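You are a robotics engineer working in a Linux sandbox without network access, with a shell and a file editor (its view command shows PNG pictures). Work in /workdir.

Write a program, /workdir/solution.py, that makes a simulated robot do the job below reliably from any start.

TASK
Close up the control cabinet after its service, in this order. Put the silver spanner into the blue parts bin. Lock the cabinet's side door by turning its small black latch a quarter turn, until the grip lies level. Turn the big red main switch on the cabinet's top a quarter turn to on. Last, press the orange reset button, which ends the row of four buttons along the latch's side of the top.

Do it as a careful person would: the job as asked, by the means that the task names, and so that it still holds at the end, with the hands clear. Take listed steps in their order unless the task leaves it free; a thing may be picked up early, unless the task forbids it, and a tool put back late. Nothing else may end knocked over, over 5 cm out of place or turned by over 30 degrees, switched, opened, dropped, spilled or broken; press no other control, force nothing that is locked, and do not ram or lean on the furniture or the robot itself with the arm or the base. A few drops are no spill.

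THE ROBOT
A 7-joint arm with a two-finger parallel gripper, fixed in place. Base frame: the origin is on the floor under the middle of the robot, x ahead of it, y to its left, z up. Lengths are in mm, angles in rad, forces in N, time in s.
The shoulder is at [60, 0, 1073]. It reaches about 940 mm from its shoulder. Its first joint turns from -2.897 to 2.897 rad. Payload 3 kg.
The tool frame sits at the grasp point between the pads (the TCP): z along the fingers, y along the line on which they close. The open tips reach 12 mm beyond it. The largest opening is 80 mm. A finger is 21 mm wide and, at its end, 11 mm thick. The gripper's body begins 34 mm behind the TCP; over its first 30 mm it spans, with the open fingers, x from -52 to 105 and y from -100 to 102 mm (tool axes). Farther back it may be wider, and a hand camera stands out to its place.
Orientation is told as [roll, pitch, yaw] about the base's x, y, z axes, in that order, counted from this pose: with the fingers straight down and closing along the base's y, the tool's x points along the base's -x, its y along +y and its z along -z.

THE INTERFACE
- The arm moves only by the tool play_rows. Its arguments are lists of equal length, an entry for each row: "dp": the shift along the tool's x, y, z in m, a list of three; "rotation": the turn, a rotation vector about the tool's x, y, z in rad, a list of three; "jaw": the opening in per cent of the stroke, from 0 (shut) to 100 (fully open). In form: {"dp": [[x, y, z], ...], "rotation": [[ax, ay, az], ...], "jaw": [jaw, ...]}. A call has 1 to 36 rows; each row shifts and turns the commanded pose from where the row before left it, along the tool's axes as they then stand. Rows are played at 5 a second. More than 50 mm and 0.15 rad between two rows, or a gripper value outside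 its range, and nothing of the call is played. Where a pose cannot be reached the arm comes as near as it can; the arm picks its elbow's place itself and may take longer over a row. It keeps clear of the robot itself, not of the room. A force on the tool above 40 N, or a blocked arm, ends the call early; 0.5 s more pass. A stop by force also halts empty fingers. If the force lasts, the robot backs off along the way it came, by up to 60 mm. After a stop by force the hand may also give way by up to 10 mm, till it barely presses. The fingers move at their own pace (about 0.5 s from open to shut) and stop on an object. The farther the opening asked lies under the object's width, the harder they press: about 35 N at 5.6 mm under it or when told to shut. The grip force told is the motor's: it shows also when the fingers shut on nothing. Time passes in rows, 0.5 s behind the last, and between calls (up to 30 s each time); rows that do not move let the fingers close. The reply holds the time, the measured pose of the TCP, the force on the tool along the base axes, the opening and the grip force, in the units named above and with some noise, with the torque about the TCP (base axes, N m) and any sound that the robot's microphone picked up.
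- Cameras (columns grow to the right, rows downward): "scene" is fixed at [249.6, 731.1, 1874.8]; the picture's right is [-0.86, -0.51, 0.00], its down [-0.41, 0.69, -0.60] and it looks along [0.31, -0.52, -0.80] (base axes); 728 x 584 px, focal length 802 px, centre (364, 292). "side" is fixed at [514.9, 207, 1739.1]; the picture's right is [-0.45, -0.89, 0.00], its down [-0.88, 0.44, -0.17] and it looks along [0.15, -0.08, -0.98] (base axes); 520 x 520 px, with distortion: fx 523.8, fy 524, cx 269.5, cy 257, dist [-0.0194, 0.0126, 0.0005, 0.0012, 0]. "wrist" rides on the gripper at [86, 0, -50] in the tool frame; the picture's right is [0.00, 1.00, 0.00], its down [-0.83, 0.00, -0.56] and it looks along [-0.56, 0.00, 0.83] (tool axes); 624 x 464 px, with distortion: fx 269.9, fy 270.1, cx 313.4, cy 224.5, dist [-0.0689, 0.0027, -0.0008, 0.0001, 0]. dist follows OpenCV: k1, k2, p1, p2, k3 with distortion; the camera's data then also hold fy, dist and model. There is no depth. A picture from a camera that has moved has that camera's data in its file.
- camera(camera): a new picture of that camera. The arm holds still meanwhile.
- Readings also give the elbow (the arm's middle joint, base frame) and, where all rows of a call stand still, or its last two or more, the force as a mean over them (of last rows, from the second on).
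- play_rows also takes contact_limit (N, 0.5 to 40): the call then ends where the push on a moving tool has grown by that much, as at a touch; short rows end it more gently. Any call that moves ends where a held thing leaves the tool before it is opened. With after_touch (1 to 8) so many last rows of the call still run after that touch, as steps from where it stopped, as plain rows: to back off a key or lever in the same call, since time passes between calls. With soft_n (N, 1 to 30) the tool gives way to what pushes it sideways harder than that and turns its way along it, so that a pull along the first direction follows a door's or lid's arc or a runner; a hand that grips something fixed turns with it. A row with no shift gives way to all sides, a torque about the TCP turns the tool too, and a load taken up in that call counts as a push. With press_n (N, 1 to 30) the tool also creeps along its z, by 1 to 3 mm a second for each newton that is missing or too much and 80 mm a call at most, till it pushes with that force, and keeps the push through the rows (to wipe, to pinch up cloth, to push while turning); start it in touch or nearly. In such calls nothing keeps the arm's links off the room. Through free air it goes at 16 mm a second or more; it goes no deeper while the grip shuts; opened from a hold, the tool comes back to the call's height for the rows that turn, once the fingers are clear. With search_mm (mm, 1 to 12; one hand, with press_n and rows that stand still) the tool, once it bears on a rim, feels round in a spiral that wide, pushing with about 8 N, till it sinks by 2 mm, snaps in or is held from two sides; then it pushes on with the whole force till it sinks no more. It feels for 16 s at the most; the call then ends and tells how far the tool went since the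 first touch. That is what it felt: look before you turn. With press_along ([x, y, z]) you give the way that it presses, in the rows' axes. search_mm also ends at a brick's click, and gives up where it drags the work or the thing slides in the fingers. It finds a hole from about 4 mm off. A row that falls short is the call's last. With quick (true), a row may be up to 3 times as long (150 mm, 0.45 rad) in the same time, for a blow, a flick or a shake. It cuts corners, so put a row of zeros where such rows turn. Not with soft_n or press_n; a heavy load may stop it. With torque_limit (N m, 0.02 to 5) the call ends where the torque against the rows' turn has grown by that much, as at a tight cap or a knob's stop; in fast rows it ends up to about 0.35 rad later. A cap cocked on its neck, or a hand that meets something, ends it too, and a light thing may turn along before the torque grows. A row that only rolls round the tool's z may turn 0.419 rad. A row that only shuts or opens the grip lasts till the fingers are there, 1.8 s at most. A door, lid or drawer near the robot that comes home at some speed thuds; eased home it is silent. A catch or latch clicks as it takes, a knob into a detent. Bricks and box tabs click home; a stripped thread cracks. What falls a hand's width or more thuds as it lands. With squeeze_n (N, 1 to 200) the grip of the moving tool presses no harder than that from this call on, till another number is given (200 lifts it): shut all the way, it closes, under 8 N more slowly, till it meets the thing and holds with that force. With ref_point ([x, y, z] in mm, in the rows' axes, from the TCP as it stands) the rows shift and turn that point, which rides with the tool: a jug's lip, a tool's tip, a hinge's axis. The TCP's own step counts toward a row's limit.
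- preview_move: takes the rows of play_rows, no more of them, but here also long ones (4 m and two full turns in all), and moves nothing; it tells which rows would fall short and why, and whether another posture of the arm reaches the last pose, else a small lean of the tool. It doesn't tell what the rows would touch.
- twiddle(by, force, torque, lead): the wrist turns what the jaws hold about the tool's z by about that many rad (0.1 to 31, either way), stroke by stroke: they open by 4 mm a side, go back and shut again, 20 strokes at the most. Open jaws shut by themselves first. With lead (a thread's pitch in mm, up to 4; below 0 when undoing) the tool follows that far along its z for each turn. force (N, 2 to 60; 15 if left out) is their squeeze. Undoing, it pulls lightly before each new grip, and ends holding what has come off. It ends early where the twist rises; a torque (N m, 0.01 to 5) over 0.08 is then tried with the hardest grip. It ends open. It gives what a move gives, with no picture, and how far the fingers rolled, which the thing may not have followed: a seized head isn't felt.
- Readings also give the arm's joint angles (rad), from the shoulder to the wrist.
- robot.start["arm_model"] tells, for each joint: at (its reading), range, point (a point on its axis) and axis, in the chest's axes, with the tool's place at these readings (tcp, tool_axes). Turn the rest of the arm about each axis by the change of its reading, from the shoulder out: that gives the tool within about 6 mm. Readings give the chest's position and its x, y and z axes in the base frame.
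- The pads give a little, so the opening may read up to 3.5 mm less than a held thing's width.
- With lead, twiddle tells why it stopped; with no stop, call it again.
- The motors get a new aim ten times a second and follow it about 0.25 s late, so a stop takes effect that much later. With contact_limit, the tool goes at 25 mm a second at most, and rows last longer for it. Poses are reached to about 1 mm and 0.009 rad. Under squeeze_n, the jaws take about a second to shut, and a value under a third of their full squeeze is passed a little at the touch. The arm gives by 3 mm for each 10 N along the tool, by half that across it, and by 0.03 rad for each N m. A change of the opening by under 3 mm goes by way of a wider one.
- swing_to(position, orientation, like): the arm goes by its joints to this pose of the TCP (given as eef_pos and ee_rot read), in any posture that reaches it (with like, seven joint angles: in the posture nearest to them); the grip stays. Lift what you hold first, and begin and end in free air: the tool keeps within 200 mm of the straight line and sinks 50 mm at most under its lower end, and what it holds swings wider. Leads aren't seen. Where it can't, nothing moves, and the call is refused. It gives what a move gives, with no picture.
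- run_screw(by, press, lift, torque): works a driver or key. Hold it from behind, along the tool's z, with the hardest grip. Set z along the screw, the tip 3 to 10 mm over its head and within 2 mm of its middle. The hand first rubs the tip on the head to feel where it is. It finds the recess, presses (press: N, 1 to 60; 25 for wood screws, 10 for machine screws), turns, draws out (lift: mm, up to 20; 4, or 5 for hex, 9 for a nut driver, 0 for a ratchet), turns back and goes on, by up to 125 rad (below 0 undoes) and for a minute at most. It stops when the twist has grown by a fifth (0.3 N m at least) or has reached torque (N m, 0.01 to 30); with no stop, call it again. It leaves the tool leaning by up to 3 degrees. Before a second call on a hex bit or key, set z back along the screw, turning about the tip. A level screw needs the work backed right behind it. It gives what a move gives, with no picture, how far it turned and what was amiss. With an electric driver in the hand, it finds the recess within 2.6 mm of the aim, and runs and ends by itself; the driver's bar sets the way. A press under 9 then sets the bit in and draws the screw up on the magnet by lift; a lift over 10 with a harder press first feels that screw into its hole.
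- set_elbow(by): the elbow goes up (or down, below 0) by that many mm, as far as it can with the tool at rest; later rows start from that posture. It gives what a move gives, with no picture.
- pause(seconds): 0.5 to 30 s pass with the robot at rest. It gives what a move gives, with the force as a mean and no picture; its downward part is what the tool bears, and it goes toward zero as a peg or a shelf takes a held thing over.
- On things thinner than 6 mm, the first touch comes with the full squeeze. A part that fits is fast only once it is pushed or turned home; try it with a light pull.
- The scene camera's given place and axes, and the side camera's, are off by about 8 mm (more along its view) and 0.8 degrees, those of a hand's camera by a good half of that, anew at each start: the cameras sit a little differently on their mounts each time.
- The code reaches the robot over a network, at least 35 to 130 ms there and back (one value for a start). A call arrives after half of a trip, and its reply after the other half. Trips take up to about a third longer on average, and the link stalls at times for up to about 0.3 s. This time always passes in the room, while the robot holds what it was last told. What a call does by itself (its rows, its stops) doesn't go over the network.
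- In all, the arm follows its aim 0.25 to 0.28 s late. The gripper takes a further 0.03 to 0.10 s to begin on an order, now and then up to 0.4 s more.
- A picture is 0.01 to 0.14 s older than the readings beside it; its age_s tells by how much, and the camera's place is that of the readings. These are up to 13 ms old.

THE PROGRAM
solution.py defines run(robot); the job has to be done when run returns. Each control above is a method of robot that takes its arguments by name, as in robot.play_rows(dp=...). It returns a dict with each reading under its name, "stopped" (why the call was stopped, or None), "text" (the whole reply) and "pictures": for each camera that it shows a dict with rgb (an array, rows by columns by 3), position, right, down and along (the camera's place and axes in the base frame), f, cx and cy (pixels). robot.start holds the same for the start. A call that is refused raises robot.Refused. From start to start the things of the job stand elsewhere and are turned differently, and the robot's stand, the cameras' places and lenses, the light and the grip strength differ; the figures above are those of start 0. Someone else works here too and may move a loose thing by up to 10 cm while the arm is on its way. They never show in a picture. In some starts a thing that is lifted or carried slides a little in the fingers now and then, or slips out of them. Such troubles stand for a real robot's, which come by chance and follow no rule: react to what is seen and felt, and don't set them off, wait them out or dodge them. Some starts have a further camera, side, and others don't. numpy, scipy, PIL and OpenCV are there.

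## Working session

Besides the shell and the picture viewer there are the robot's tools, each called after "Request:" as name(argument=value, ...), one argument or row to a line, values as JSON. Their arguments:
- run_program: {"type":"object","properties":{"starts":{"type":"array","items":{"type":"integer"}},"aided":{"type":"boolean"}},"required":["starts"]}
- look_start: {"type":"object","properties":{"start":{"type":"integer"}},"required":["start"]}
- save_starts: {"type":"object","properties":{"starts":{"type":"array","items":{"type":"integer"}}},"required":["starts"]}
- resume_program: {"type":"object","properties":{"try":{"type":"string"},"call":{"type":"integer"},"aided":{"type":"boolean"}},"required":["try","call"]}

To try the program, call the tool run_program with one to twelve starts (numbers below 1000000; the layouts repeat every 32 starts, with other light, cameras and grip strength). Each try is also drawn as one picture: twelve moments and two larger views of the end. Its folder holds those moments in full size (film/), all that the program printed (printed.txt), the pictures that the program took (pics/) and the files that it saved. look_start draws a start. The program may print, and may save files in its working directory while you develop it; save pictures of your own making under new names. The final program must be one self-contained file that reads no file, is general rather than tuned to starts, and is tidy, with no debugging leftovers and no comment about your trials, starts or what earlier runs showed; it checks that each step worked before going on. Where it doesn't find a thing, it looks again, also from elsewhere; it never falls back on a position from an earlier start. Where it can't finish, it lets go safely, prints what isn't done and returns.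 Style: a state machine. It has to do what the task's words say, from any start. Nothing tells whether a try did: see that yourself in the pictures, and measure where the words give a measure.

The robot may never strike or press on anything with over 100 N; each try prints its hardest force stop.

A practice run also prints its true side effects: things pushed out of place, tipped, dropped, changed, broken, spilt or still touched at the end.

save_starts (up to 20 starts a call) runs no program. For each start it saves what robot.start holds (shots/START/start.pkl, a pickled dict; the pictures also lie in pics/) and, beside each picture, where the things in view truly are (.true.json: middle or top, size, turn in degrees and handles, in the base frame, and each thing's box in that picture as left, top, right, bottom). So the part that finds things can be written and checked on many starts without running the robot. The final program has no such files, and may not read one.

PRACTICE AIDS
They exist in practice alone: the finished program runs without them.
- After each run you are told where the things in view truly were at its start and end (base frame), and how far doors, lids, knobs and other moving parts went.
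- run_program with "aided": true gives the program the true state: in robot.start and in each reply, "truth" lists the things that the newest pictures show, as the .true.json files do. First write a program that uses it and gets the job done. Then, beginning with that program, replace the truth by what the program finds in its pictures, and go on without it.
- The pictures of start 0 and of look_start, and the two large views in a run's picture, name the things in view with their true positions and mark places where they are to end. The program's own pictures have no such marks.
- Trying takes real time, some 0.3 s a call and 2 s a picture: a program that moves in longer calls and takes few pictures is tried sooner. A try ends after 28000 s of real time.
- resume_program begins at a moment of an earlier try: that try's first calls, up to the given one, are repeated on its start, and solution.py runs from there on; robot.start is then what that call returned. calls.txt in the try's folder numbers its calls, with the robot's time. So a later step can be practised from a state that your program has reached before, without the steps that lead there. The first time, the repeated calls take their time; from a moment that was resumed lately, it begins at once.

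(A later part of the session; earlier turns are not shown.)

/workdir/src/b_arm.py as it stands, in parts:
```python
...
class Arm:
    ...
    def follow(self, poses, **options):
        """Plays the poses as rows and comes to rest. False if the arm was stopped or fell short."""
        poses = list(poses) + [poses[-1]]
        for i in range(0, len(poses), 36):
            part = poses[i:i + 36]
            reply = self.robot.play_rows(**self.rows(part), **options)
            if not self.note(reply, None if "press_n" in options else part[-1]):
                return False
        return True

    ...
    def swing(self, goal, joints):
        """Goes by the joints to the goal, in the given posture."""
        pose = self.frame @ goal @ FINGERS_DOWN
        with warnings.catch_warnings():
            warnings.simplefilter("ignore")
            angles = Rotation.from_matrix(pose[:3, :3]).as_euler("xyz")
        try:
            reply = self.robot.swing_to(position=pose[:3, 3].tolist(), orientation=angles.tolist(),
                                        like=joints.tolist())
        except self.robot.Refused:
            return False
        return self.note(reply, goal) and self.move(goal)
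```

Request:
run_program(
  starts=[235,236,237,238,239,240,241,242,243,244,245],
  aided=false,
)

```text
start 235: the program ran to its end; ended at 153 s after 82 calls; force stops 0; side effects: none; picture: runs/037_start235/film.png
truly, at the start (base frame, mm): spanner middle [784.0, -68.0, 734.0], turned -50.0 degrees; parts bin middle [928.0, 65.0, 792.0], turned -143.0 degrees; cabinet latch middle [498.0, -90.0, 602.0], turned to 0.0 degrees (shut 0.0, open 90.0); main switch middle [623.0, -177.0, 753.0], turned to 0.0 degrees (shut 0.0, open 90.0); reset button middle [530.0, -137.0, 743.0], slid to -0.0 (shut 0.0, open 4.0)
truly, at the end (base frame, mm): spanner middle [951.0, 51.0, 738.0], turned -37.0 degrees; parts bin middle [928.0, 65.0, 792.0], turned -143.0 degrees; cabinet latch middle [496.0, -92.0, 600.0], turned to 90.0 degrees (shut 0.0, open 90.0); main switch middle [624.0, -179.0, 753.0], turned to 90.0 degrees (shut 0.0, open 90.0); reset button middle [530.0, -137.0, 743.0], slid to -0.0 (shut 0.0, open 4.0); belt stop button middle [561.0, -106.0, 738.0], slid to -0.0 (shut 0.0, open 4.0); belt back button middle [597.0, -71.0, 738.0], slid to -0.0 (shut 0.0, open 4.0); belt start button middle [632.0, -35.0, 738.0], slid to -0.0 (shut 0.0, open 4.0); vacuum on button middle [665.0, -272.0, 743.0], slid to -0.0 (shut 0.0, open 4.0); vacuum off button middle [696.0, -240.0, 738.0], slid to -0.0 (shut 0.0, open 4.0); lift down button middle [731.0, -205.0, 738.0], slid to -0.0 (shut 0.0, open 4.0); lift up button middle [767.0, -170.0, 738.0], slid to -0.0 (shut 0.0, open 4.0); control pendant middle [529.0, -264.0, 602.0], turned -45.0 degrees; emergency stop middle [585.0, -381.0, 613.0], slid to 0.0 (shut 0.0, open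 7.0)
truly, parts that move: cabinet latch turns from 0 (shut) to 90 (open) degrees: 0 at the start, 0 to 90 on the way, 90 at the end; main switch turns from 0 (shut) to 90 (open) degrees: 0 at the start, 0 to 90 on the way, 90 at the end; reset button slides from 0 (shut) to 4 (open) mm: -0 at the start, -0 to 3.2 on the way, -0 at the end; vacuum off button slides from 0 (shut) to 4 (open) mm: -0 at the start, -0 to -0 on the way, -0 at the end; vacuum on button slides from 0 (shut) to 4 (open) mm: -0 at the start, -0 to -0 on the way, -0 at the end; lift down button slides from 0 (shut) to 4 (open) mm: -0 at the start, -0 to -0 on the way, -0 at the end; belt stop button slides from 0 (shut) to 4 (open) mm: -0 at the start, -0 to -0 on the way, -0 at the end; belt back button slides from 0 (shut) to 4 (open) mm: -0 at the start, -0 to -0 on the way, -0 at the end
FIND_CABINET
CALIBRATE
SURVEY
CHOOSE
GRASP
STOW
CHECK_BIN
RETURN_BIN
REACH_LATCH
TURN_LATCH
TURN_LATCH
REACH_SWITCH
TURN_SWITCH
TURN_SWITCH
PRESS_RESET
The cabinet is closed up.

start 236: the program ran to its end; ended at 399 s after 201 calls; force stops 0; side effects: none; picture: runs/037_start236/film.png
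truly, at the start (base frame, mm): spanner middle [520.0, 517.0, 734.0], turned 0.0 degrees; parts bin middle [560.0, 691.0, 792.0], turned 136.0 degrees; cabinet latch middle [366.0, 338.0, 602.0], turned to 0.0 degrees (shut 0.0, open 90.0); main switch middle [516.0, 365.0, 753.0], turned to 0.0 degrees (shut 0.0, open 90.0); reset button middle [422.0, 328.0, 743.0], slid to -0.0 (shut 0.0, open 4.0); vacuum on button middle [612.0, 328.0, 743.0], slid to -0.0 (shut 0.0, open 4.0)
truly, at the end (base frame, mm): spanner middle [570.0, 703.0, 738.0], turned 46.0 degrees; parts bin middle [556.0, 690.0, 792.0], turned 137.0 degrees; cabinet latch middle [366.0, 336.0, 600.0], turned to 89.9 degrees (shut 0.0, open 90.0); main switch middle [518.0, 365.0, 753.0], turned to 90.0 degrees (shut 0.0, open 90.0); reset button middle [422.0, 328.0, 743.0], slid to -0.0 (shut 0.0, open 4.0); belt stop button middle [422.0, 372.0, 738.0], slid to -0.0 (shut 0.0, open 4.0); belt back button middle [422.0, 422.0, 738.0], slid to -0.0 (shut 0.0, open 4.0); belt start button middle [422.0, 472.0, 738.0], slid to -0.0 (shut 0.0, open 4.0); vacuum on button middle [612.0, 328.0, 743.0], slid to -0.0 (shut 0.0, open 4.0); vacuum off button middle [612.0, 372.0, 738.0], slid to -0.0 (shut 0.0, open 4.0); lift down button middle [612.0, 422.0, 738.0], slid to -0.0 (shut 0.0, open 4.0); lift up button middle [612.0, 472.0, 738.0], slid to -0.0 (shut 0.0, open 4.0); control pendant middle [511.0, 238.0, 602.0], turned 0.0 degrees; pendant power button middle [633.0, 216.0, 667.0], slid to -0.0 (shut 0.0, open 3.0); emergency stop middle [633.0, 194.0, 613.0], slid to 0.0 (shut 0.0, open 7.0)
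truly, parts that move: cabinet latch turns from 0 (shut) to 90 (open) degrees: 0 at the start, 0 to 89.9 on the way, 89.9 at the end; main switch turns from 0 (shut) to 90 (open) degrees: 0 at the start, 0 to 90 on the way, 90 at the end; reset button slides from 0 (shut) to 4 (open) mm: -0 at the start, -0 to 4 on the way, -0 at the end; vacuum on button slides from 0 (shut) to 4 (open) mm: -0 at the start, -0 to -0 on the way, -0 at the end; vacuum off button slides from 0 (shut) to 4 (open) mm: -0 at the start, -0 to -0 on the way, -0 at the end; lift down button slides from 0 (shut) to 4 (open) mm: -0 at the start, -0 to -0 on the way, -0 at the end; belt stop button slides from 0 (shut) to 4 (open) mm: -0 at the start, -0 to -0 on the way, -0 at the end; belt back button slides from 0 (shut) to 4 (open) mm: -0 at the start, -0 to -0 on the way, -0 at the end
FIND_CABINET
CALIBRATE
SURVEY
CHOOSE
SLIDE_BIN
SURVEY
CHOOSE
GRASP
SURVEY
CHOOSE
GRASP
STOW
CHECK_BIN
SURVEY
CHOOSE
DRAG
SURVEY
CHOOSE
GRASP
STOW
CHECK_BIN
RETURN_BIN
CHECK_BIN
RETURN_BIN
REACH_LATCH
TURN_LATCH
TURN_LATCH
REACH_SWITCH
TURN_SWITCH
TURN_SWITCH
PRESS_RESET
The cabinet is closed up.

start 237: the program ran to its end; ended at 217 s after 100 calls; force stops 0; side effects: none; picture: runs/037_start237/film.png
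truly, at the start (base frame, mm): spanner middle [773.0, -59.0, 734.0], turned 152.0 degrees; parts bin middle [899.0, 118.0, 792.0], turned -46.0 degrees; cabinet latch middle [498.0, -90.0, 602.0], turned to 0.0 degrees (shut 0.0, open 90.0); main switch middle [623.0, -177.0, 753.0], turned to 0.0 degrees (shut 0.0, open 90.0); reset button middle [530.0, -137.0, 743.0], slid to -0.0 (shut 0.0, open 4.0)
truly, at the end (base frame, mm): spanner middle [910.0, 142.0, 738.0], turned 60.0 degrees; parts bin middle [899.0, 119.0, 792.0], turned -46.0 degrees; cabinet latch middle [496.0, -92.0, 600.0], turned to 89.8 degrees (shut 0.0, open 90.0); main switch middle [624.0, -179.0, 753.0], turned to 90.0 degrees (shut 0.0, open 90.0); reset button middle [530.0, -137.0, 743.0], slid to -0.0 (shut 0.0, open 4.0); belt stop button middle [561.0, -106.0, 738.0], slid to -0.0 (shut 0.0, open 4.0); belt back button middle [597.0, -71.0, 738.0], slid to -0.0 (shut 0.0, open 4.0); belt start button middle [632.0, -35.0, 738.0], slid to -0.0 (shut 0.0, open 4.0); vacuum on button middle [665.0, -272.0, 743.0], slid to -0.0 (shut 0.0, open 4.0); vacuum off button middle [696.0, -240.0, 738.0], slid to -0.0 (shut 0.0, open 4.0); lift down button middle [731.0, -205.0, 738.0], slid to -0.0 (shut 0.0, open 4.0); lift up button middle [767.0, -170.0, 738.0], slid to -0.0 (shut 0.0, open 4.0); control pendant middle [529.0, -264.0, 602.0], turned -45.0 degrees; pendant power button middle [600.0, -366.0, 667.0], slid to -0.0 (shut 0.0, open 3.0); emergency stop middle [585.0, -381.0, 613.0], slid to 0.0 (shut 0.0, open 7.0)
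truly, parts that move: cabinet latch turns from 0 (shut) to 90 (open) degrees: 0 at the start, 0 to 89.8 on the way, 89.8 at the end; main switch turns from 0 (shut) to 90 (open) degrees: 0 at the start, 0 to 90 on the way, 90 at the end; reset button slides from 0 (shut) to 4 (open) mm: -0 at the start, -0 to 4 on the way, -0 at the end; vacuum off button slides from 0 (shut) to 4 (open) mm: -0 at the start, -0 to -0 on the way, -0 at the end; vacuum on button slides from 0 (shut) to 4 (open) mm: -0 at the start, -0 to -0 on the way, -0 at the end; belt stop button slides from 0 (shut) to 4 (open) mm: -0 at the start, -0 to -0 on the way, -0 at the end; lift down button slides from 0 (shut) to 4 (open) mm: -0 at the start, -0 to -0 on the way, -0 at the end; belt back button slides from 0 (shut) to 4 (open) mm: -0 at the start, -0 to -0 on the way, -0 at the end
FIND_CABINET
CALIBRATE
SURVEY
CHOOSE
DRAG
SURVEY
CHOOSE
GRASP
STOW
CHECK_BIN
RETURN_BIN
REACH_LATCH
TURN_LATCH
TURN_LATCH
REACH_SWITCH
TURN_SWITCH
TURN_SWITCH
PRESS_RESET
The cabinet is closed up.

start 238: the program ran to its end; ended at 207 s after 103 calls; force stops 0; side effects: none; picture: runs/037_start238/film.png
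truly, at the start (base frame, mm): spanner middle [754.0, 160.0, 734.0], turned -45.0 degrees; parts bin middle [916.0, 241.0, 792.0], turned -57.0 degrees; cabinet latch middle [533.0, 157.0, 602.0], turned to 0.0 degrees (shut 0.0, open 90.0); main switch middle [658.0, 70.0, 753.0], turned to 0.0 degrees (shut 0.0, open 90.0); reset button middle [566.0, 110.0, 743.0], slid to -0.0 (shut 0.0, open 4.0)
truly, at the end (base frame, mm): spanner middle [927.0, 301.0, 738.0], turned -137.0 degrees; parts bin middle [904.0, 293.0, 792.0], turned -58.0 degrees; cabinet latch middle [531.0, 156.0, 600.0], turned to 89.8 degrees (shut 0.0, open 90.0); main switch middle [660.0, 69.0, 753.0], turned to 90.0 degrees (shut 0.0, open 90.0); reset button middle [566.0, 110.0, 743.0], slid to -0.0 (shut 0.0, open 4.0); belt stop button middle [597.0, 141.0, 738.0], slid to -0.0 (shut 0.0, open 4.0); belt back button middle [632.0, 177.0, 738.0], slid to -0.0 (shut 0.0, open 4.0); belt start button middle [668.0, 212.0, 738.0], slid to -0.0 (shut 0.0, open 4.0); vacuum on button middle [700.0, -24.0, 743.0], slid to -0.0 (shut 0.0, open 4.0); vacuum off button middle [731.0, 7.0, 738.0], slid to -0.0 (shut 0.0, open 4.0); lift down button middle [767.0, 42.0, 738.0], slid to -0.0 (shut 0.0, open 4.0); lift up button middle [802.0, 78.0, 738.0], slid to -0.0 (shut 0.0, open 4.0); control pendant middle [565.0, -17.0, 602.0], turned -45.0 degrees; emergency stop middle [620.0, -133.0, 613.0], slid to 0.0 (shut 0.0, open 7.0)
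truly, parts that move: cabinet latch turns from 0 (shut) to 90 (open) degrees: 0 at the start, 0 to 89.8 on the way, 89.8 at the end; main switch turns from 0 (shut) to 90 (open) degrees: 0 at the start, 0 to 90 on the way, 90 at the end; reset button slides from 0 (shut) to 4 (open) mm: -0 at the start, -0 to 4 on the way, -0 at the end; vacuum off button slides from 0 (shut) to 4 (open) mm: -0 at the start, -0 to -0 on the way, -0 at the end; vacuum on button slides from 0 (shut) to 4 (open) mm: -0 at the start, -0 to -0 on the way, -0 at the end; lift down button slides from 0 (shut) to 4 (open) mm: -0 at the start, -0 to -0 on the way, -0 at the end; belt stop button slides from 0 (shut) to 4 (open) mm: -0 at the start, -0 to -0 on the way, -0 at the end; belt back button slides from 0 (shut) to 4 (open) mm: -0 at the start, -0 to -0 on the way, -0 at the end
FIND_CABINET
CALIBRATE
SURVEY
CHOOSE
DRAG
SURVEY
CHOOSE
GRASP
STOW
CHECK_BIN
RETURN_BIN
REACH_LATCH
TURN_LATCH
TURN_LATCH
REACH_SWITCH
TURN_SWITCH
TURN_SWITCH
PRESS_RESET
The cabinet is closed up.

start 239: the program ran to its end; ended at 273 s after 92 calls; force stops 0; side effects: none; picture: runs/037_start239/film.png
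truly, at the start (base frame, mm): spanner middle [615.0, 499.0, 734.0], turned 51.0 degrees; parts bin middle [570.0, 700.0, 792.0], turned -90.0 degrees; cabinet latch middle [416.0, 288.0, 602.0], turned to 0.0 degrees (shut 0.0, open 90.0); main switch middle [566.0, 315.0, 753.0], turned to 0.0 degrees (shut 0.0, open 90.0); reset button middle [472.0, 278.0, 743.0], slid to -0.0 (shut 0.0, open 4.0)
truly, at the end (base frame, mm): spanner middle [566.0, 596.0, 807.0], turned 122.0 degrees; parts bin middle [570.0, 700.0, 792.0], turned -90.0 degrees; cabinet latch middle [416.0, 288.0, 602.0], turned to 0.0 degrees (shut 0.0, open 90.0); main switch middle [566.0, 315.0, 753.0], turned to 0.0 degrees (shut 0.0, open 90.0); reset button middle [472.0, 278.0, 743.0], slid to -0.0 (shut 0.0, open 4.0); lift up button middle [662.0, 422.0, 738.0], slid to -0.0 (shut 0.0, open 4.0); belt start button middle [472.0, 422.0, 738.0], slid to -0.0 (shut 0.0, open 4.0); lift down button middle [662.0, 372.0, 738.0], slid to -0.0 (shut 0.0, open 4.0); belt back button middle [472.0, 372.0, 738.0], slid to -0.0 (shut 0.0, open 4.0); vacuum off button middle [662.0, 322.0, 738.0], slid to -0.0 (shut 0.0, open 4.0); belt stop button middle [472.0, 322.0, 738.0], slid to -0.0 (shut 0.0, open 4.0); vacuum on button middle [662.0, 278.0, 743.0], slid to -0.0 (shut 0.0, open 4.0)
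truly, parts that move: cabinet latch turns from 0 (shut) to 90 (open) degrees: 0 at the start, 0 to 0 on the way, 0 at the end; main switch turns from 0 (shut) to 90 (open) degrees: 0 at the start, 0 to 0 on the way, 0 at the end; reset button slides from 0 (shut) to 4 (open) mm: -0 at the start, -0 to -0 on the way, -0 at the end; belt stop button slides from 0 (shut) to 4 (open) mm: -0 at the start, -0 to -0 on the way, -0 at the end; vacuum on button slides from 0 (shut) to 4 (open) mm: -0 at the start, -0 to -0 on the way, -0 at the end; belt back button slides from 0 (shut) to 4 (open) mm: -0 at the start, -0 to -0 on the way, -0 at the end; vacuum off button slides from 0 (shut) to 4 (open) mm: -0 at the start, -0 to -0 on the way, -0 at the end; lift down button slides from 0 (shut) to 4 (open) mm: -0 at the start, -0 to -0 on the way, -0 at the end
FIND_CABINET
CALIBRATE
SURVEY
CHOOSE
GRASP
STOW
CHECK_BIN
SURVEY
INSPECT
CHECK_BIN
SURVEY
CHOOSE
Stopped: the hand cannot get at the spanner or the bin. Not done: put the spanner into the bin; lock the door; turn the main switch on; press the reset button.

start 240: the program ran to its end; ended at 151 s after 80 calls; force stops 0; side effects: none; picture: runs/037_start240/film.png
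truly, at the start (base frame, mm): spanner middle [622.0, 400.0, 734.0], turned 83.0 degrees; parts bin middle [660.0, 657.0, 792.0], turned 10.0 degrees; cabinet latch middle [516.0, 188.0, 602.0], turned to 0.0 degrees (shut 0.0, open 90.0); main switch middle [666.0, 215.0, 753.0], turned to 0.0 degrees (shut 0.0, open 90.0); reset button middle [572.0, 178.0, 743.0], slid to -0.0 (shut 0.0, open 4.0)
truly, at the end (base frame, mm): spanner middle [646.0, 650.0, 738.0], turned 112.0 degrees; parts bin middle [660.0, 657.0, 792.0], turned 10.0 degrees; cabinet latch middle [516.0, 186.0, 600.0], turned to 89.9 degrees (shut 0.0, open 90.0); main switch middle [668.0, 215.0, 753.0], turned to 90.0 degrees (shut 0.0, open 90.0); reset button middle [572.0, 178.0, 743.0], slid to -0.0 (shut 0.0, open 4.0); belt stop button middle [572.0, 222.0, 738.0], slid to -0.0 (shut 0.0, open 4.0); belt back button middle [572.0, 272.0, 738.0], slid to -0.0 (shut 0.0, open 4.0); belt start button middle [572.0, 322.0, 738.0], slid to -0.0 (shut 0.0, open 4.0); vacuum on button middle [762.0, 178.0, 743.0], slid to -0.0 (shut 0.0, open 4.0); vacuum off button middle [762.0, 222.0, 738.0], slid to -0.0 (shut 0.0, open 4.0); lift down button middle [762.0, 272.0, 738.0], slid to -0.0 (shut 0.0, open 4.0); lift up button middle [762.0, 322.0, 738.0], slid to -0.0 (shut 0.0, open 4.0); control pendant middle [661.0, 88.0, 602.0], turned 0.0 degrees; emergency stop middle [783.0, 44.0, 613.0], slid to 0.0 (shut 0.0, open 7.0)
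truly, parts that move: cabinet latch turns from 0 (shut) to 90 (open) degrees: 0 at the start, 0 to 89.9 on the way, 89.9 at the end; main switch turns from 0 (shut) to 90 (open) degrees: 0 at the start, 0 to 90 on the way, 90 at the end; reset button slides from 0 (shut) to 4 (open) mm: -0 at the start, -0 to 2.7 on the way, -0 at the end; belt stop button slides from 0 (shut) to 4 (open) mm: -0 at the start, -0 to -0 on the way, -0 at the end; vacuum off button slides from 0 (shut) to 4 (open) mm: -0 at the start, -0 to -0 on the way, -0 at the end; belt back button slides from 0 (shut) to 4 (open) mm: -0 at the start, -0 to -0 on the way, -0 at the end; vacuum on button slides from 0 (shut) to 4 (open) mm: -0 at the start, -0 to -0 on the way, -0 at the end; lift down button slides from 0 (shut) to 4 (open) mm: -0 at the start, -0 to -0 on the way, -0 at the end
FIND_CABINET
CALIBRATE
SURVEY
CHOOSE
GRASP
STOW
CHECK_BIN
RETURN_BIN
REACH_LATCH
TURN_LATCH
TURN_LATCH
REACH_SWITCH
TURN_SWITCH
TURN_SWITCH
PRESS_RESET
The cabinet is closed up.

start 241: the program ran to its end; ended at 213 s after 106 calls; force stops 0; side effects: none; picture: runs/037_start241/film.png
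truly, at the start (base frame, mm): spanner middle [510.0, -536.0, 734.0], turned -90.0 degrees; parts bin middle [715.0, -550.0, 792.0], turned -71.0 degrees; cabinet latch middle [288.0, -416.0, 602.0], turned to 0.0 degrees (shut 0.0, open 90.0); main switch middle [315.0, -566.0, 753.0], turned to 0.0 degrees (shut 0.0, open 90.0); reset button middle [278.0, -472.0, 743.0], slid to -0.0 (shut 0.0, open 4.0); belt stop button middle [322.0, -472.0, 738.0], slid to -0.0 (shut 0.0, open 4.0)
truly, at the end (base frame, mm): spanner middle [728.0, -556.0, 738.0], turned 15.0 degrees; parts bin middle [715.0, -550.0, 792.0], turned -71.0 degrees; cabinet latch middle [286.0, -416.0, 600.0], turned to 90.0 degrees (shut 0.0, open 90.0); main switch middle [315.0, -568.0, 753.0], turned to 90.0 degrees (shut 0.0, open 90.0); reset button middle [278.0, -472.0, 743.0], slid to -0.0 (shut 0.0, open 4.0); belt stop button middle [322.0, -472.0, 738.0], slid to -0.0 (shut 0.0, open 4.0); belt back button middle [372.0, -472.0, 738.0], slid to -0.0 (shut 0.0, open 4.0); belt start button middle [422.0, -472.0, 738.0], slid to -0.0 (shut 0.0, open 4.0); vacuum on button middle [278.0, -662.0, 743.0], slid to -0.0 (shut 0.0, open 4.0); vacuum off button middle [322.0, -662.0, 738.0], slid to -0.0 (shut 0.0, open 4.0); lift down button middle [372.0, -662.0, 738.0], slid to -0.0 (shut 0.0, open 4.0); lift up button middle [422.0, -662.0, 738.0], slid to -0.0 (shut 0.0, open 4.0); control pendant middle [188.0, -561.0, 602.0], turned -90.0 degrees; emergency stop middle [144.0, -683.0, 613.0], slid to 0.0 (shut 0.0, open 7.0)
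truly, parts that move: cabinet latch turns from 0 (shut) to 90 (open) degrees: 0 at the start, 0 to 90 on the way, 90 at the end; main switch turns from 0 (shut) to 90 (open) degrees: 0 at the start, 0 to 90 on the way, 90 at the end; reset button slides from 0 (shut) to 4 (open) mm: -0 at the start, -0 to 4 on the way, -0 at the end; belt stop button slides from 0 (shut) to 4 (open) mm: -0 at the start, -0 to -0 on the way, -0 at the end; vacuum on button slides from 0 (shut) to 4 (open) mm: -0 at the start, -0 to -0 on the way, -0 at the end; vacuum off button slides from 0 (shut) to 4 (open) mm: -0 at the start, -0 to -0 on the way, -0 at the end; lift down button slides from 0 (shut) to 4 (open) mm: -0 at the start, -0 to -0 on the way, -0 at the end; belt back button slides from 0 (shut) to 4 (open) mm: -0 at the start, -0 to -0 on the way, -0 at the end
FIND_CABINET
CALIBRATE
SURVEY
CHOOSE
DRAG
SURVEY
CHOOSE
GRASP
STOW
CHECK_BIN
RETURN_BIN
REACH_LATCH
TURN_LATCH
TURN_LATCH
REACH_SWITCH
TURN_SWITCH
TURN_SWITCH
PRESS_RESET
The cabinet is closed up.

start 242: the program ran to its end; ended at 153 s after 79 calls; force stops 0; side effects: none; picture: runs/037_start242/film.png
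truly, at the start (base frame, mm): spanner middle [420.0, 623.0, 734.0], turned 0.0 degrees; parts bin middle [443.0, 832.0, 792.0], turned 50.0 degrees; cabinet latch middle [266.0, 438.0, 602.0], turned to 0.0 degrees (shut 0.0, open 90.0); main switch middle [416.0, 465.0, 753.0], turned to 0.0 degrees (shut 0.0, open 90.0); reset button middle [322.0, 428.0, 743.0], slid to -0.0 (shut 0.0, open 4.0); belt stop button middle [322.0, 472.0, 738.0], slid to -0.0 (shut 0.0, open 4.0); belt back button middle [322.0, 522.0, 738.0], slid to -0.0 (shut 0.0, open 4.0); belt start button middle [322.0, 572.0, 738.0], slid to -0.0 (shut 0.0, open 4.0); vacuum on button middle [512.0, 428.0, 743.0], slid to -0.0 (shut 0.0, open 4.0); vacuum off button middle [512.0, 472.0, 738.0], slid to -0.0 (shut 0.0, open 4.0); lift down button middle [512.0, 522.0, 738.0], slid to -0.0 (shut 0.0, open 4.0); lift up button middle [512.0, 572.0, 738.0], slid to -0.0 (shut 0.0, open 4.0)
truly, at the end (base frame, mm): spanner middle [424.0, 821.0, 738.0], turned -28.0 degrees; parts bin middle [443.0, 832.0, 792.0], turned 50.0 degrees; cabinet latch middle [266.0, 436.0, 600.0], turned to 89.8 degrees (shut 0.0, open 90.0); main switch middle [418.0, 465.0, 753.0], turned to 90.0 degrees (shut 0.0, open 90.0); reset button middle [322.0, 428.0, 743.0], slid to -0.0 (shut 0.0, open 4.0); belt stop button middle [322.0, 472.0, 738.0], slid to -0.0 (shut 0.0, open 4.0); belt back button middle [322.0, 522.0, 738.0], slid to -0.0 (shut 0.0, open 4.0); belt start button middle [322.0, 572.0, 738.0], slid to -0.0 (shut 0.0, open 4.0); vacuum on button middle [512.0, 428.0, 743.0], slid to -0.0 (shut 0.0, open 4.0); vacuum off button middle [512.0, 472.0, 738.0], slid to -0.0 (shut 0.0, open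 4.0); lift down button middle [512.0, 522.0, 738.0], slid to -0.0 (shut 0.0, open 4.0); lift up button middle [512.0, 572.0, 738.0], slid to -0.0 (shut 0.0, open 4.0); control pendant middle [411.0, 338.0, 602.0], turned 0.0 degrees; emergency stop middle [533.0, 294.0, 613.0], slid to 0.0 (shut 0.0, open 7.0)
truly, parts that move: cabinet latch turns from 0 (shut) to 90 (open) degrees: 0 at the start, 0 to 89.8 on the way, 89.8 at the end; main switch turns from 0 (shut) to 90 (open) degrees: 0 at the start, 0 to 90 on the way, 90 at the end; reset button slides from 0 (shut) to 4 (open) mm: -0 at the start, -0 to 4 on the way, -0 at the end; belt stop button slides from 0 (shut) to 4 (open) mm: -0 at the start, -0 to -0 on the way, -0 at the end; belt back button slides from 0 (shut) to 4 (open) mm: -0 at the start, -0 to -0 on the way, -0 at the end; belt start button slides from 0 (shut) to 4 (open) mm: -0 at the start, -0 to -0 on the way, -0 at the end; vacuum on button slides from 0 (shut) to 4 (open) mm: -0 at the start, -0 to -0 on the way, -0 at the end; vacuum off button slides from 0 (shut) to 4 (open) mm: -0 at the start, -0 to -0 on the way, -0 at the end
FIND_CABINET
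CALIBRATE
SURVEY
CHOOSE
GRASP
STOW
CHECK_BIN
RETURN_BIN
REACH_LATCH
TURN_LATCH
TURN_LATCH
REACH_SWITCH
TURN_SWITCH
TURN_SWITCH
PRESS_RESET
The cabinet is closed up.

start 243: the program ran to its end; ended at 428 s after 213 calls; force stops 0; side effects: none; picture: runs/037_start243/film.png
truly, at the start (base frame, mm): spanner middle [721.0, 57.0, 734.0], turned -45.0 degrees; parts bin middle [877.0, 136.0, 792.0], turned 144.0 degrees; cabinet latch middle [498.0, 51.0, 602.0], turned to 0.0 degrees (shut 0.0, open 90.0); main switch middle [623.0, -36.0, 753.0], turned to 0.0 degrees (shut 0.0, open 90.0); reset button middle [530.0, 4.0, 743.0], slid to -0.0 (shut 0.0, open 4.0)
truly, at the end (base frame, mm): spanner middle [887.0, 161.0, 738.0], turned -106.0 degrees; parts bin middle [879.0, 132.0, 792.0], turned 143.0 degrees; cabinet latch middle [496.0, 50.0, 600.0], turned to 90.0 degrees (shut 0.0, open 90.0); main switch middle [624.0, -37.0, 753.0], turned to 90.0 degrees (shut 0.0, open 90.0); reset button middle [530.0, 4.0, 743.0], slid to -0.0 (shut 0.0, open 4.0); belt stop button middle [561.0, 36.0, 738.0], slid to -0.0 (shut 0.0, open 4.0); belt back button middle [597.0, 71.0, 738.0], slid to -0.0 (shut 0.0, open 4.0); belt start button middle [632.0, 106.0, 738.0], slid to -0.0 (shut 0.0, open 4.0); vacuum on button middle [665.0, -130.0, 743.0], slid to -0.0 (shut 0.0, open 4.0); vacuum off button middle [696.0, -99.0, 738.0], slid to -0.0 (shut 0.0, open 4.0); lift down button middle [731.0, -63.0, 738.0], slid to -0.0 (shut 0.0, open 4.0); lift up button middle [767.0, -28.0, 738.0], slid to -0.0 (shut 0.0, open 4.0); control pendant middle [529.0, -122.0, 602.0], turned -45.0 degrees; pendant power button middle [600.0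, -224.0, 667.0], slid to -0.0 (shut 0.0, open 3.0); emergency stop middle [585.0, -239.0, 613.0], slid to 0.0 (shut 0.0, open 7.0)
truly, parts that move: cabinet latch turns from 0 (shut) to 90 (open) degrees: 0 at the start, 0 to 90 on the way, 90 at the end; main switch turns from 0 (shut) to 90 (open) degrees: 0 at the start, 0 to 90 on the way, 90 at the end; reset button slides from 0 (shut) to 4 (open) mm: -0 at the start, -0 to 3 on the way, -0 at the end; belt stop button slides from 0 (shut) to 4 (open) mm: -0 at the start, -0 to -0 on the way, -0 at the end; vacuum off button slides from 0 (shut) to 4 (open) mm: -0 at the start, -0 to -0 on the way, -0 at the end; vacuum on button slides from 0 (shut) to 4 (open) mm: -0 at the start, -0 to -0 on the way, -0 at the end; belt back button slides from 0 (shut) to 4 (open) mm: -0 at the start, -0 to -0 on the way, -0 at the end; lift down button slides from 0 (shut) to 4 (open) mm: -0 at the start, -0 to -0 on the way, -0 at the end
FIND_CABINET
CALIBRATE
SURVEY
CHOOSE
SLIDE_BIN
SURVEY
CHOOSE
SLIDE_BIN
SURVEY
CHOOSE
SLIDE_BIN
SURVEY
CHOOSE
DRAG
SURVEY
CHOOSE
GRASP
STOW
CHECK_BIN
RETURN_BIN
CHECK_BIN
RETURN_BIN
REACH_LATCH
TURN_LATCH
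TURN_LATCH
REACH_SWITCH
TURN_SWITCH
TURN_SWITCH
PRESS_RESET
The cabinet is closed up.

start 244: the program ran to its end; ended at 304 s after 157 calls; force stops 0; side effects: none; picture: runs/037_start244/film.png
truly, at the start (base frame, mm): spanner middle [723.0, -82.0, 734.0], turned -45.0 degrees; parts bin middle [885.0, 36.0, 792.0], turned 135.0 degrees; cabinet latch middle [498.0, -90.0, 602.0], turned to 0.0 degrees (shut 0.0, open 90.0); main switch middle [623.0, -177.0, 753.0], turned to 0.0 degrees (shut 0.0, open 90.0); reset button middle [530.0, -137.0, 743.0], slid to -0.0 (shut 0.0, open 4.0); vacuum on button middle [665.0, -271.0, 743.0], slid to -0.0 (shut 0.0, open 4.0)
truly, at the end (base frame, mm): spanner middle [884.0, 33.0, 738.0], turned -133.0 degrees; parts bin middle [888.0, 38.0, 792.0], turned 136.0 degrees; cabinet latch middle [496.0, -91.0, 600.0], turned to 89.7 degrees (shut 0.0, open 90.0); main switch middle [624.0, -179.0, 753.0], turned to 90.0 degrees (shut 0.0, open 90.0); reset button middle [530.0, -137.0, 743.0], slid to -0.0 (shut 0.0, open 4.0); belt stop button middle [561.0, -106.0, 738.0], slid to -0.0 (shut 0.0, open 4.0); belt back button middle [597.0, -70.0, 738.0], slid to -0.0 (shut 0.0, open 4.0); belt start button middle [632.0, -35.0, 738.0], slid to -0.0 (shut 0.0, open 4.0); vacuum on button middle [665.0, -271.0, 743.0], slid to -0.0 (shut 0.0, open 4.0); vacuum off button middle [696.0, -240.0, 738.0], slid to -0.0 (shut 0.0, open 4.0); lift down button middle [731.0, -205.0, 738.0], slid to -0.0 (shut 0.0, open 4.0); lift up button middle [767.0, -169.0, 738.0], slid to -0.0 (shut 0.0, open 4.0); control pendant middle [529.0, -264.0, 602.0], turned -45.0 degrees; emergency stop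 middle [585.0, -381.0, 613.0], slid to 0.0 (shut 0.0, open 7.0)
truly, parts that move: cabinet latch turns from 0 (shut) to 90 (open) degrees: 0 at the start, 0 to 89.7 on the way, 89.7 at the end; main switch turns from 0 (shut) to 90 (open) degrees: 0 at the start, 0 to 90 on the way, 90 at the end; reset button slides from 0 (shut) to 4 (open) mm: -0 at the start, -0 to 4 on the way, -0 at the end; vacuum on button slides from 0 (shut) to 4 (open) mm: -0 at the start, -0 to -0 on the way, -0 at the end; belt stop button slides from 0 (shut) to 4 (open) mm: -0 at the start, -0 to -0 on the way, -0 at the end; vacuum off button slides from 0 (shut) to 4 (open) mm: -0 at the start, -0 to -0 on the way, -0 at the end; belt back button slides from 0 (shut) to 4 (open) mm: -0 at the start, -0 to -0 on the way, -0 at the end; lift down button slides from 0 (shut) to 4 (open) mm: -0 at the start, -0 to -0 on the way, -0 at the end
FIND_CABINET
CALIBRATE
SURVEY
CHOOSE
DRAG
SURVEY
CHOOSE
SLIDE_BIN
SURVEY
CHOOSE
GRASP
STOW
CHECK_BIN
RETURN_BIN
CHECK_BIN
RETURN_BIN
REACH_LATCH
TURN_LATCH
TURN_LATCH
REACH_SWITCH
TURN_SWITCH
TURN_SWITCH
PRESS_RESET
The cabinet is closed up.

start 245: the program ran to its end; ended at 157 s after 81 calls; force stops 0; side effects: none; picture: runs/037_start245/film.png
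truly, at the start (base frame, mm): spanner middle [657.0, 387.0, 734.0], turned 33.0 degrees; parts bin middle [615.0, 652.0, 792.0], turned 12.0 degrees; cabinet latch middle [516.0, 188.0, 602.0], turned to 0.0 degrees (shut 0.0, open 90.0); main switch middle [666.0, 215.0, 753.0], turned to 0.0 degrees (shut 0.0, open 90.0); reset button middle [572.0, 178.0, 743.0], slid to -0.0 (shut 0.0, open 4.0)
truly, at the end (base frame, mm): spanner middle [616.0, 655.0, 738.0], turned 111.0 degrees; parts bin middle [615.0, 652.0, 792.0], turned 12.0 degrees; cabinet latch middle [516.0, 186.0, 600.0], turned to 89.7 degrees (shut 0.0, open 90.0); main switch middle [668.0, 215.0, 753.0], turned to 90.0 degrees (shut 0.0, open 90.0); reset button middle [572.0, 178.0, 743.0], slid to -0.0 (shut 0.0, open 4.0); belt stop button middle [572.0, 222.0, 738.0], slid to -0.0 (shut 0.0, open 4.0); belt back button middle [572.0, 272.0, 738.0], slid to -0.0 (shut 0.0, open 4.0); belt start button middle [572.0, 322.0, 738.0], slid to -0.0 (shut 0.0, open 4.0); vacuum on button middle [762.0, 178.0, 743.0], slid to -0.0 (shut 0.0, open 4.0); vacuum off button middle [762.0, 222.0, 738.0], slid to -0.0 (shut 0.0, open 4.0); lift down button middle [762.0, 272.0, 738.0], slid to -0.0 (shut 0.0, open 4.0); lift up button middle [762.0, 322.0, 738.0], slid to -0.0 (shut 0.0, open 4.0); control pendant middle [661.0, 88.0, 602.0], turned 0.0 degrees; pendant power button middle [783.0, 66.0, 667.0], slid to -0.0 (shut 0.0, open 3.0); emergency stop middle [783.0, 44.0, 613.0], slid to 0.0 (shut 0.0, open 7.0)
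truly, parts that move: cabinet latch turns from 0 (shut) to 90 (open) degrees: 0 at the start, 0 to 89.7 on the way, 89.7 at the end; main switch turns from 0 (shut) to 90 (open) degrees: 0 at the start, 0 to 90 on the way, 90 at the end; reset button slides from 0 (shut) to 4 (open) mm: -0 at the start, -0 to 4 on the way, -0 at the end; belt stop button slides from 0 (shut) to 4 (open) mm: -0 at the start, -0 to -0 on the way, -0 at the end; vacuum off button slides from 0 (shut) to 4 (open) mm: -0 at the start, -0 to -0 on the way, -0 at the end; vacuum on button slides from 0 (shut) to 4 (open) mm: -0 at the start, -0 to -0 on the way, -0 at the end; belt back button slides from 0 (shut) to 4 (open) mm: -0 at the start, -0 to -0 on the way, -0 at the end; lift down button slides from 0 (shut) to 4 (open) mm: -0 at the start, -0 to -0 on the way, -0 at the end
FIND_CABINET
CALIBRATE
SURVEY
CHOOSE
GRASP
STOW
CHECK_BIN
RETURN_BIN
REACH_LATCH
TURN_LATCH
TURN_LATCH
REACH_SWITCH
TURN_SWITCH
TURN_SWITCH
PRESS_RESET
The cabinet is closed up.
```

View /workdir/runs/037_start239/film.png

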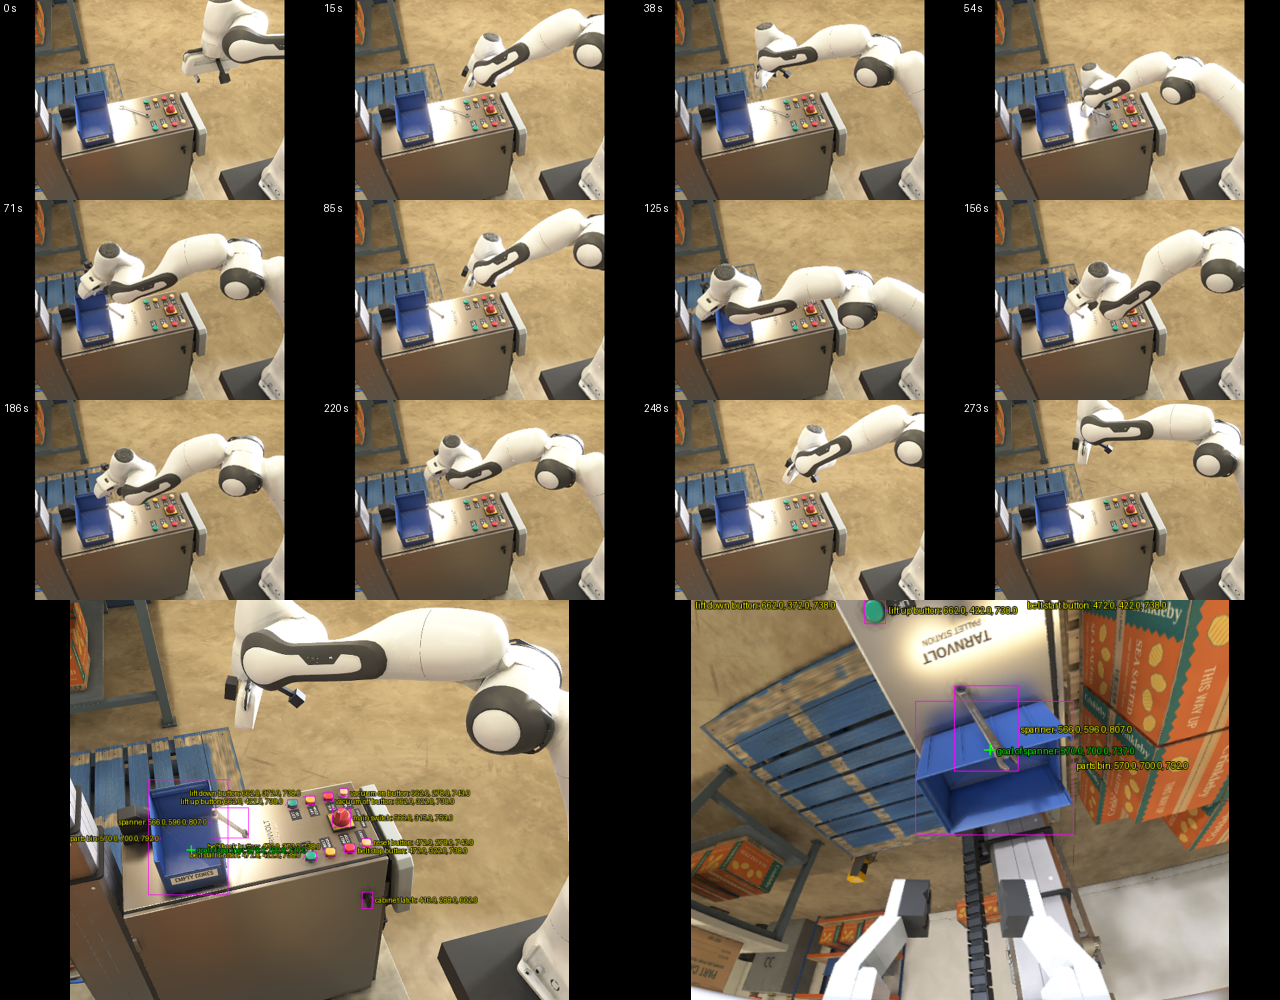

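```bash
cd /workdir; cat runs/037_start239/calls.txt | sed 's/ s /:/; s/play_rows/p/; s/swing_to/sw/; s/camera/CAM/' | awk '{printf "%s|", $0; if(NR%12==0)print ""}'; ls runs/037_start239/pics | grep png | tr '\n' ' '
```

```text
1 3.8:sw|2 4.8:p|3 4.9:CAM|4 7.3:sw|5 8.3:p|6 8.3:CAM|7 10.8:sw|8 11.7:p|9 11.8:CAM|10 15.2:sw|11 16.2:p|12 16.2:CAM|
13 18.8:sw|14 19.7:p|15 19.8:CAM|16 22.6:sw|17 23.6:p|18 23.7:CAM|19 38.5:sw|20 39.8:p|21 39.9:CAM|22 46.9:p|23 47.0:CAM|24 50.2:p|
25 51.1:p|26 53.6:p|27 53.6:CAM|28 54.9:p|29 56.5:p|30 57.5:p|31 64.8:p|32 66.0:p|33 67.2:p|34 68.2:p|35 70.5:sw|36 71.5:p|
37 71.6:CAM|38 74.4:sw|39 75.4:p|40 75.5:CAM|41 79.3:sw|42 80.3:p|43 80.3:CAM|44 83.3:sw|45 84.5:p|46 84.5:CAM|47 87.1:sw|48 88.1:p|
49 88.2:CAM|50 91.0:sw|51 91.9:p|52 92.0:CAM|53 125.3:sw|54 126.3:p|55 126.4:CAM|56 140.1:sw|57 141.0:p|58 141.1:CAM|59 156.5:sw|60 157.4:p|
61 157.5:CAM|62 171.3:sw|63 172.3:p|64 172.3:CAM|65 186.4:sw|66 187.4:p|67 187.5:CAM|68 202.1:sw|69 203.8:p|70 203.9:CAM|71 219.6:sw|72 220.6:p|
73 220.6:CAM|74 235.2:sw|75 236.2:p|76 236.3:CAM|77 239.0:sw|78 240.0:p|79 240.1:CAM|80 243.8:sw|81 244.8:p|82 244.8:CAM|83 247.7:sw|84 248.8:p|
85 248.8:CAM|86 251.3:sw|87 252.3:p|88 252.3:CAM|89 255.1:sw|90 256.1:p|91 256.1:CAM|92 272.6:p|000_scene.png 000_side.png 000_wrist.png 003_wrist.png 007_wrist.png 010_wrist.png 014_wrist.png 017_wrist.png 021_wrist.png 025_wrist.png 028_wrist.png 033_wrist.png 045_wrist.png 048_wrist.png 052_wrist.png 056_wrist.png 059_wrist.png 063_wrist.png 067_wrist.png 071_wrist.png 075_wrist.png 079_wrist.png 083_wrist.png 087_wrist.png 091_wrist.png 095_wrist.png 098_wrist.png 101_wrist.png 105_wrist.png 108_wrist.png 111_wrist.png 
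```

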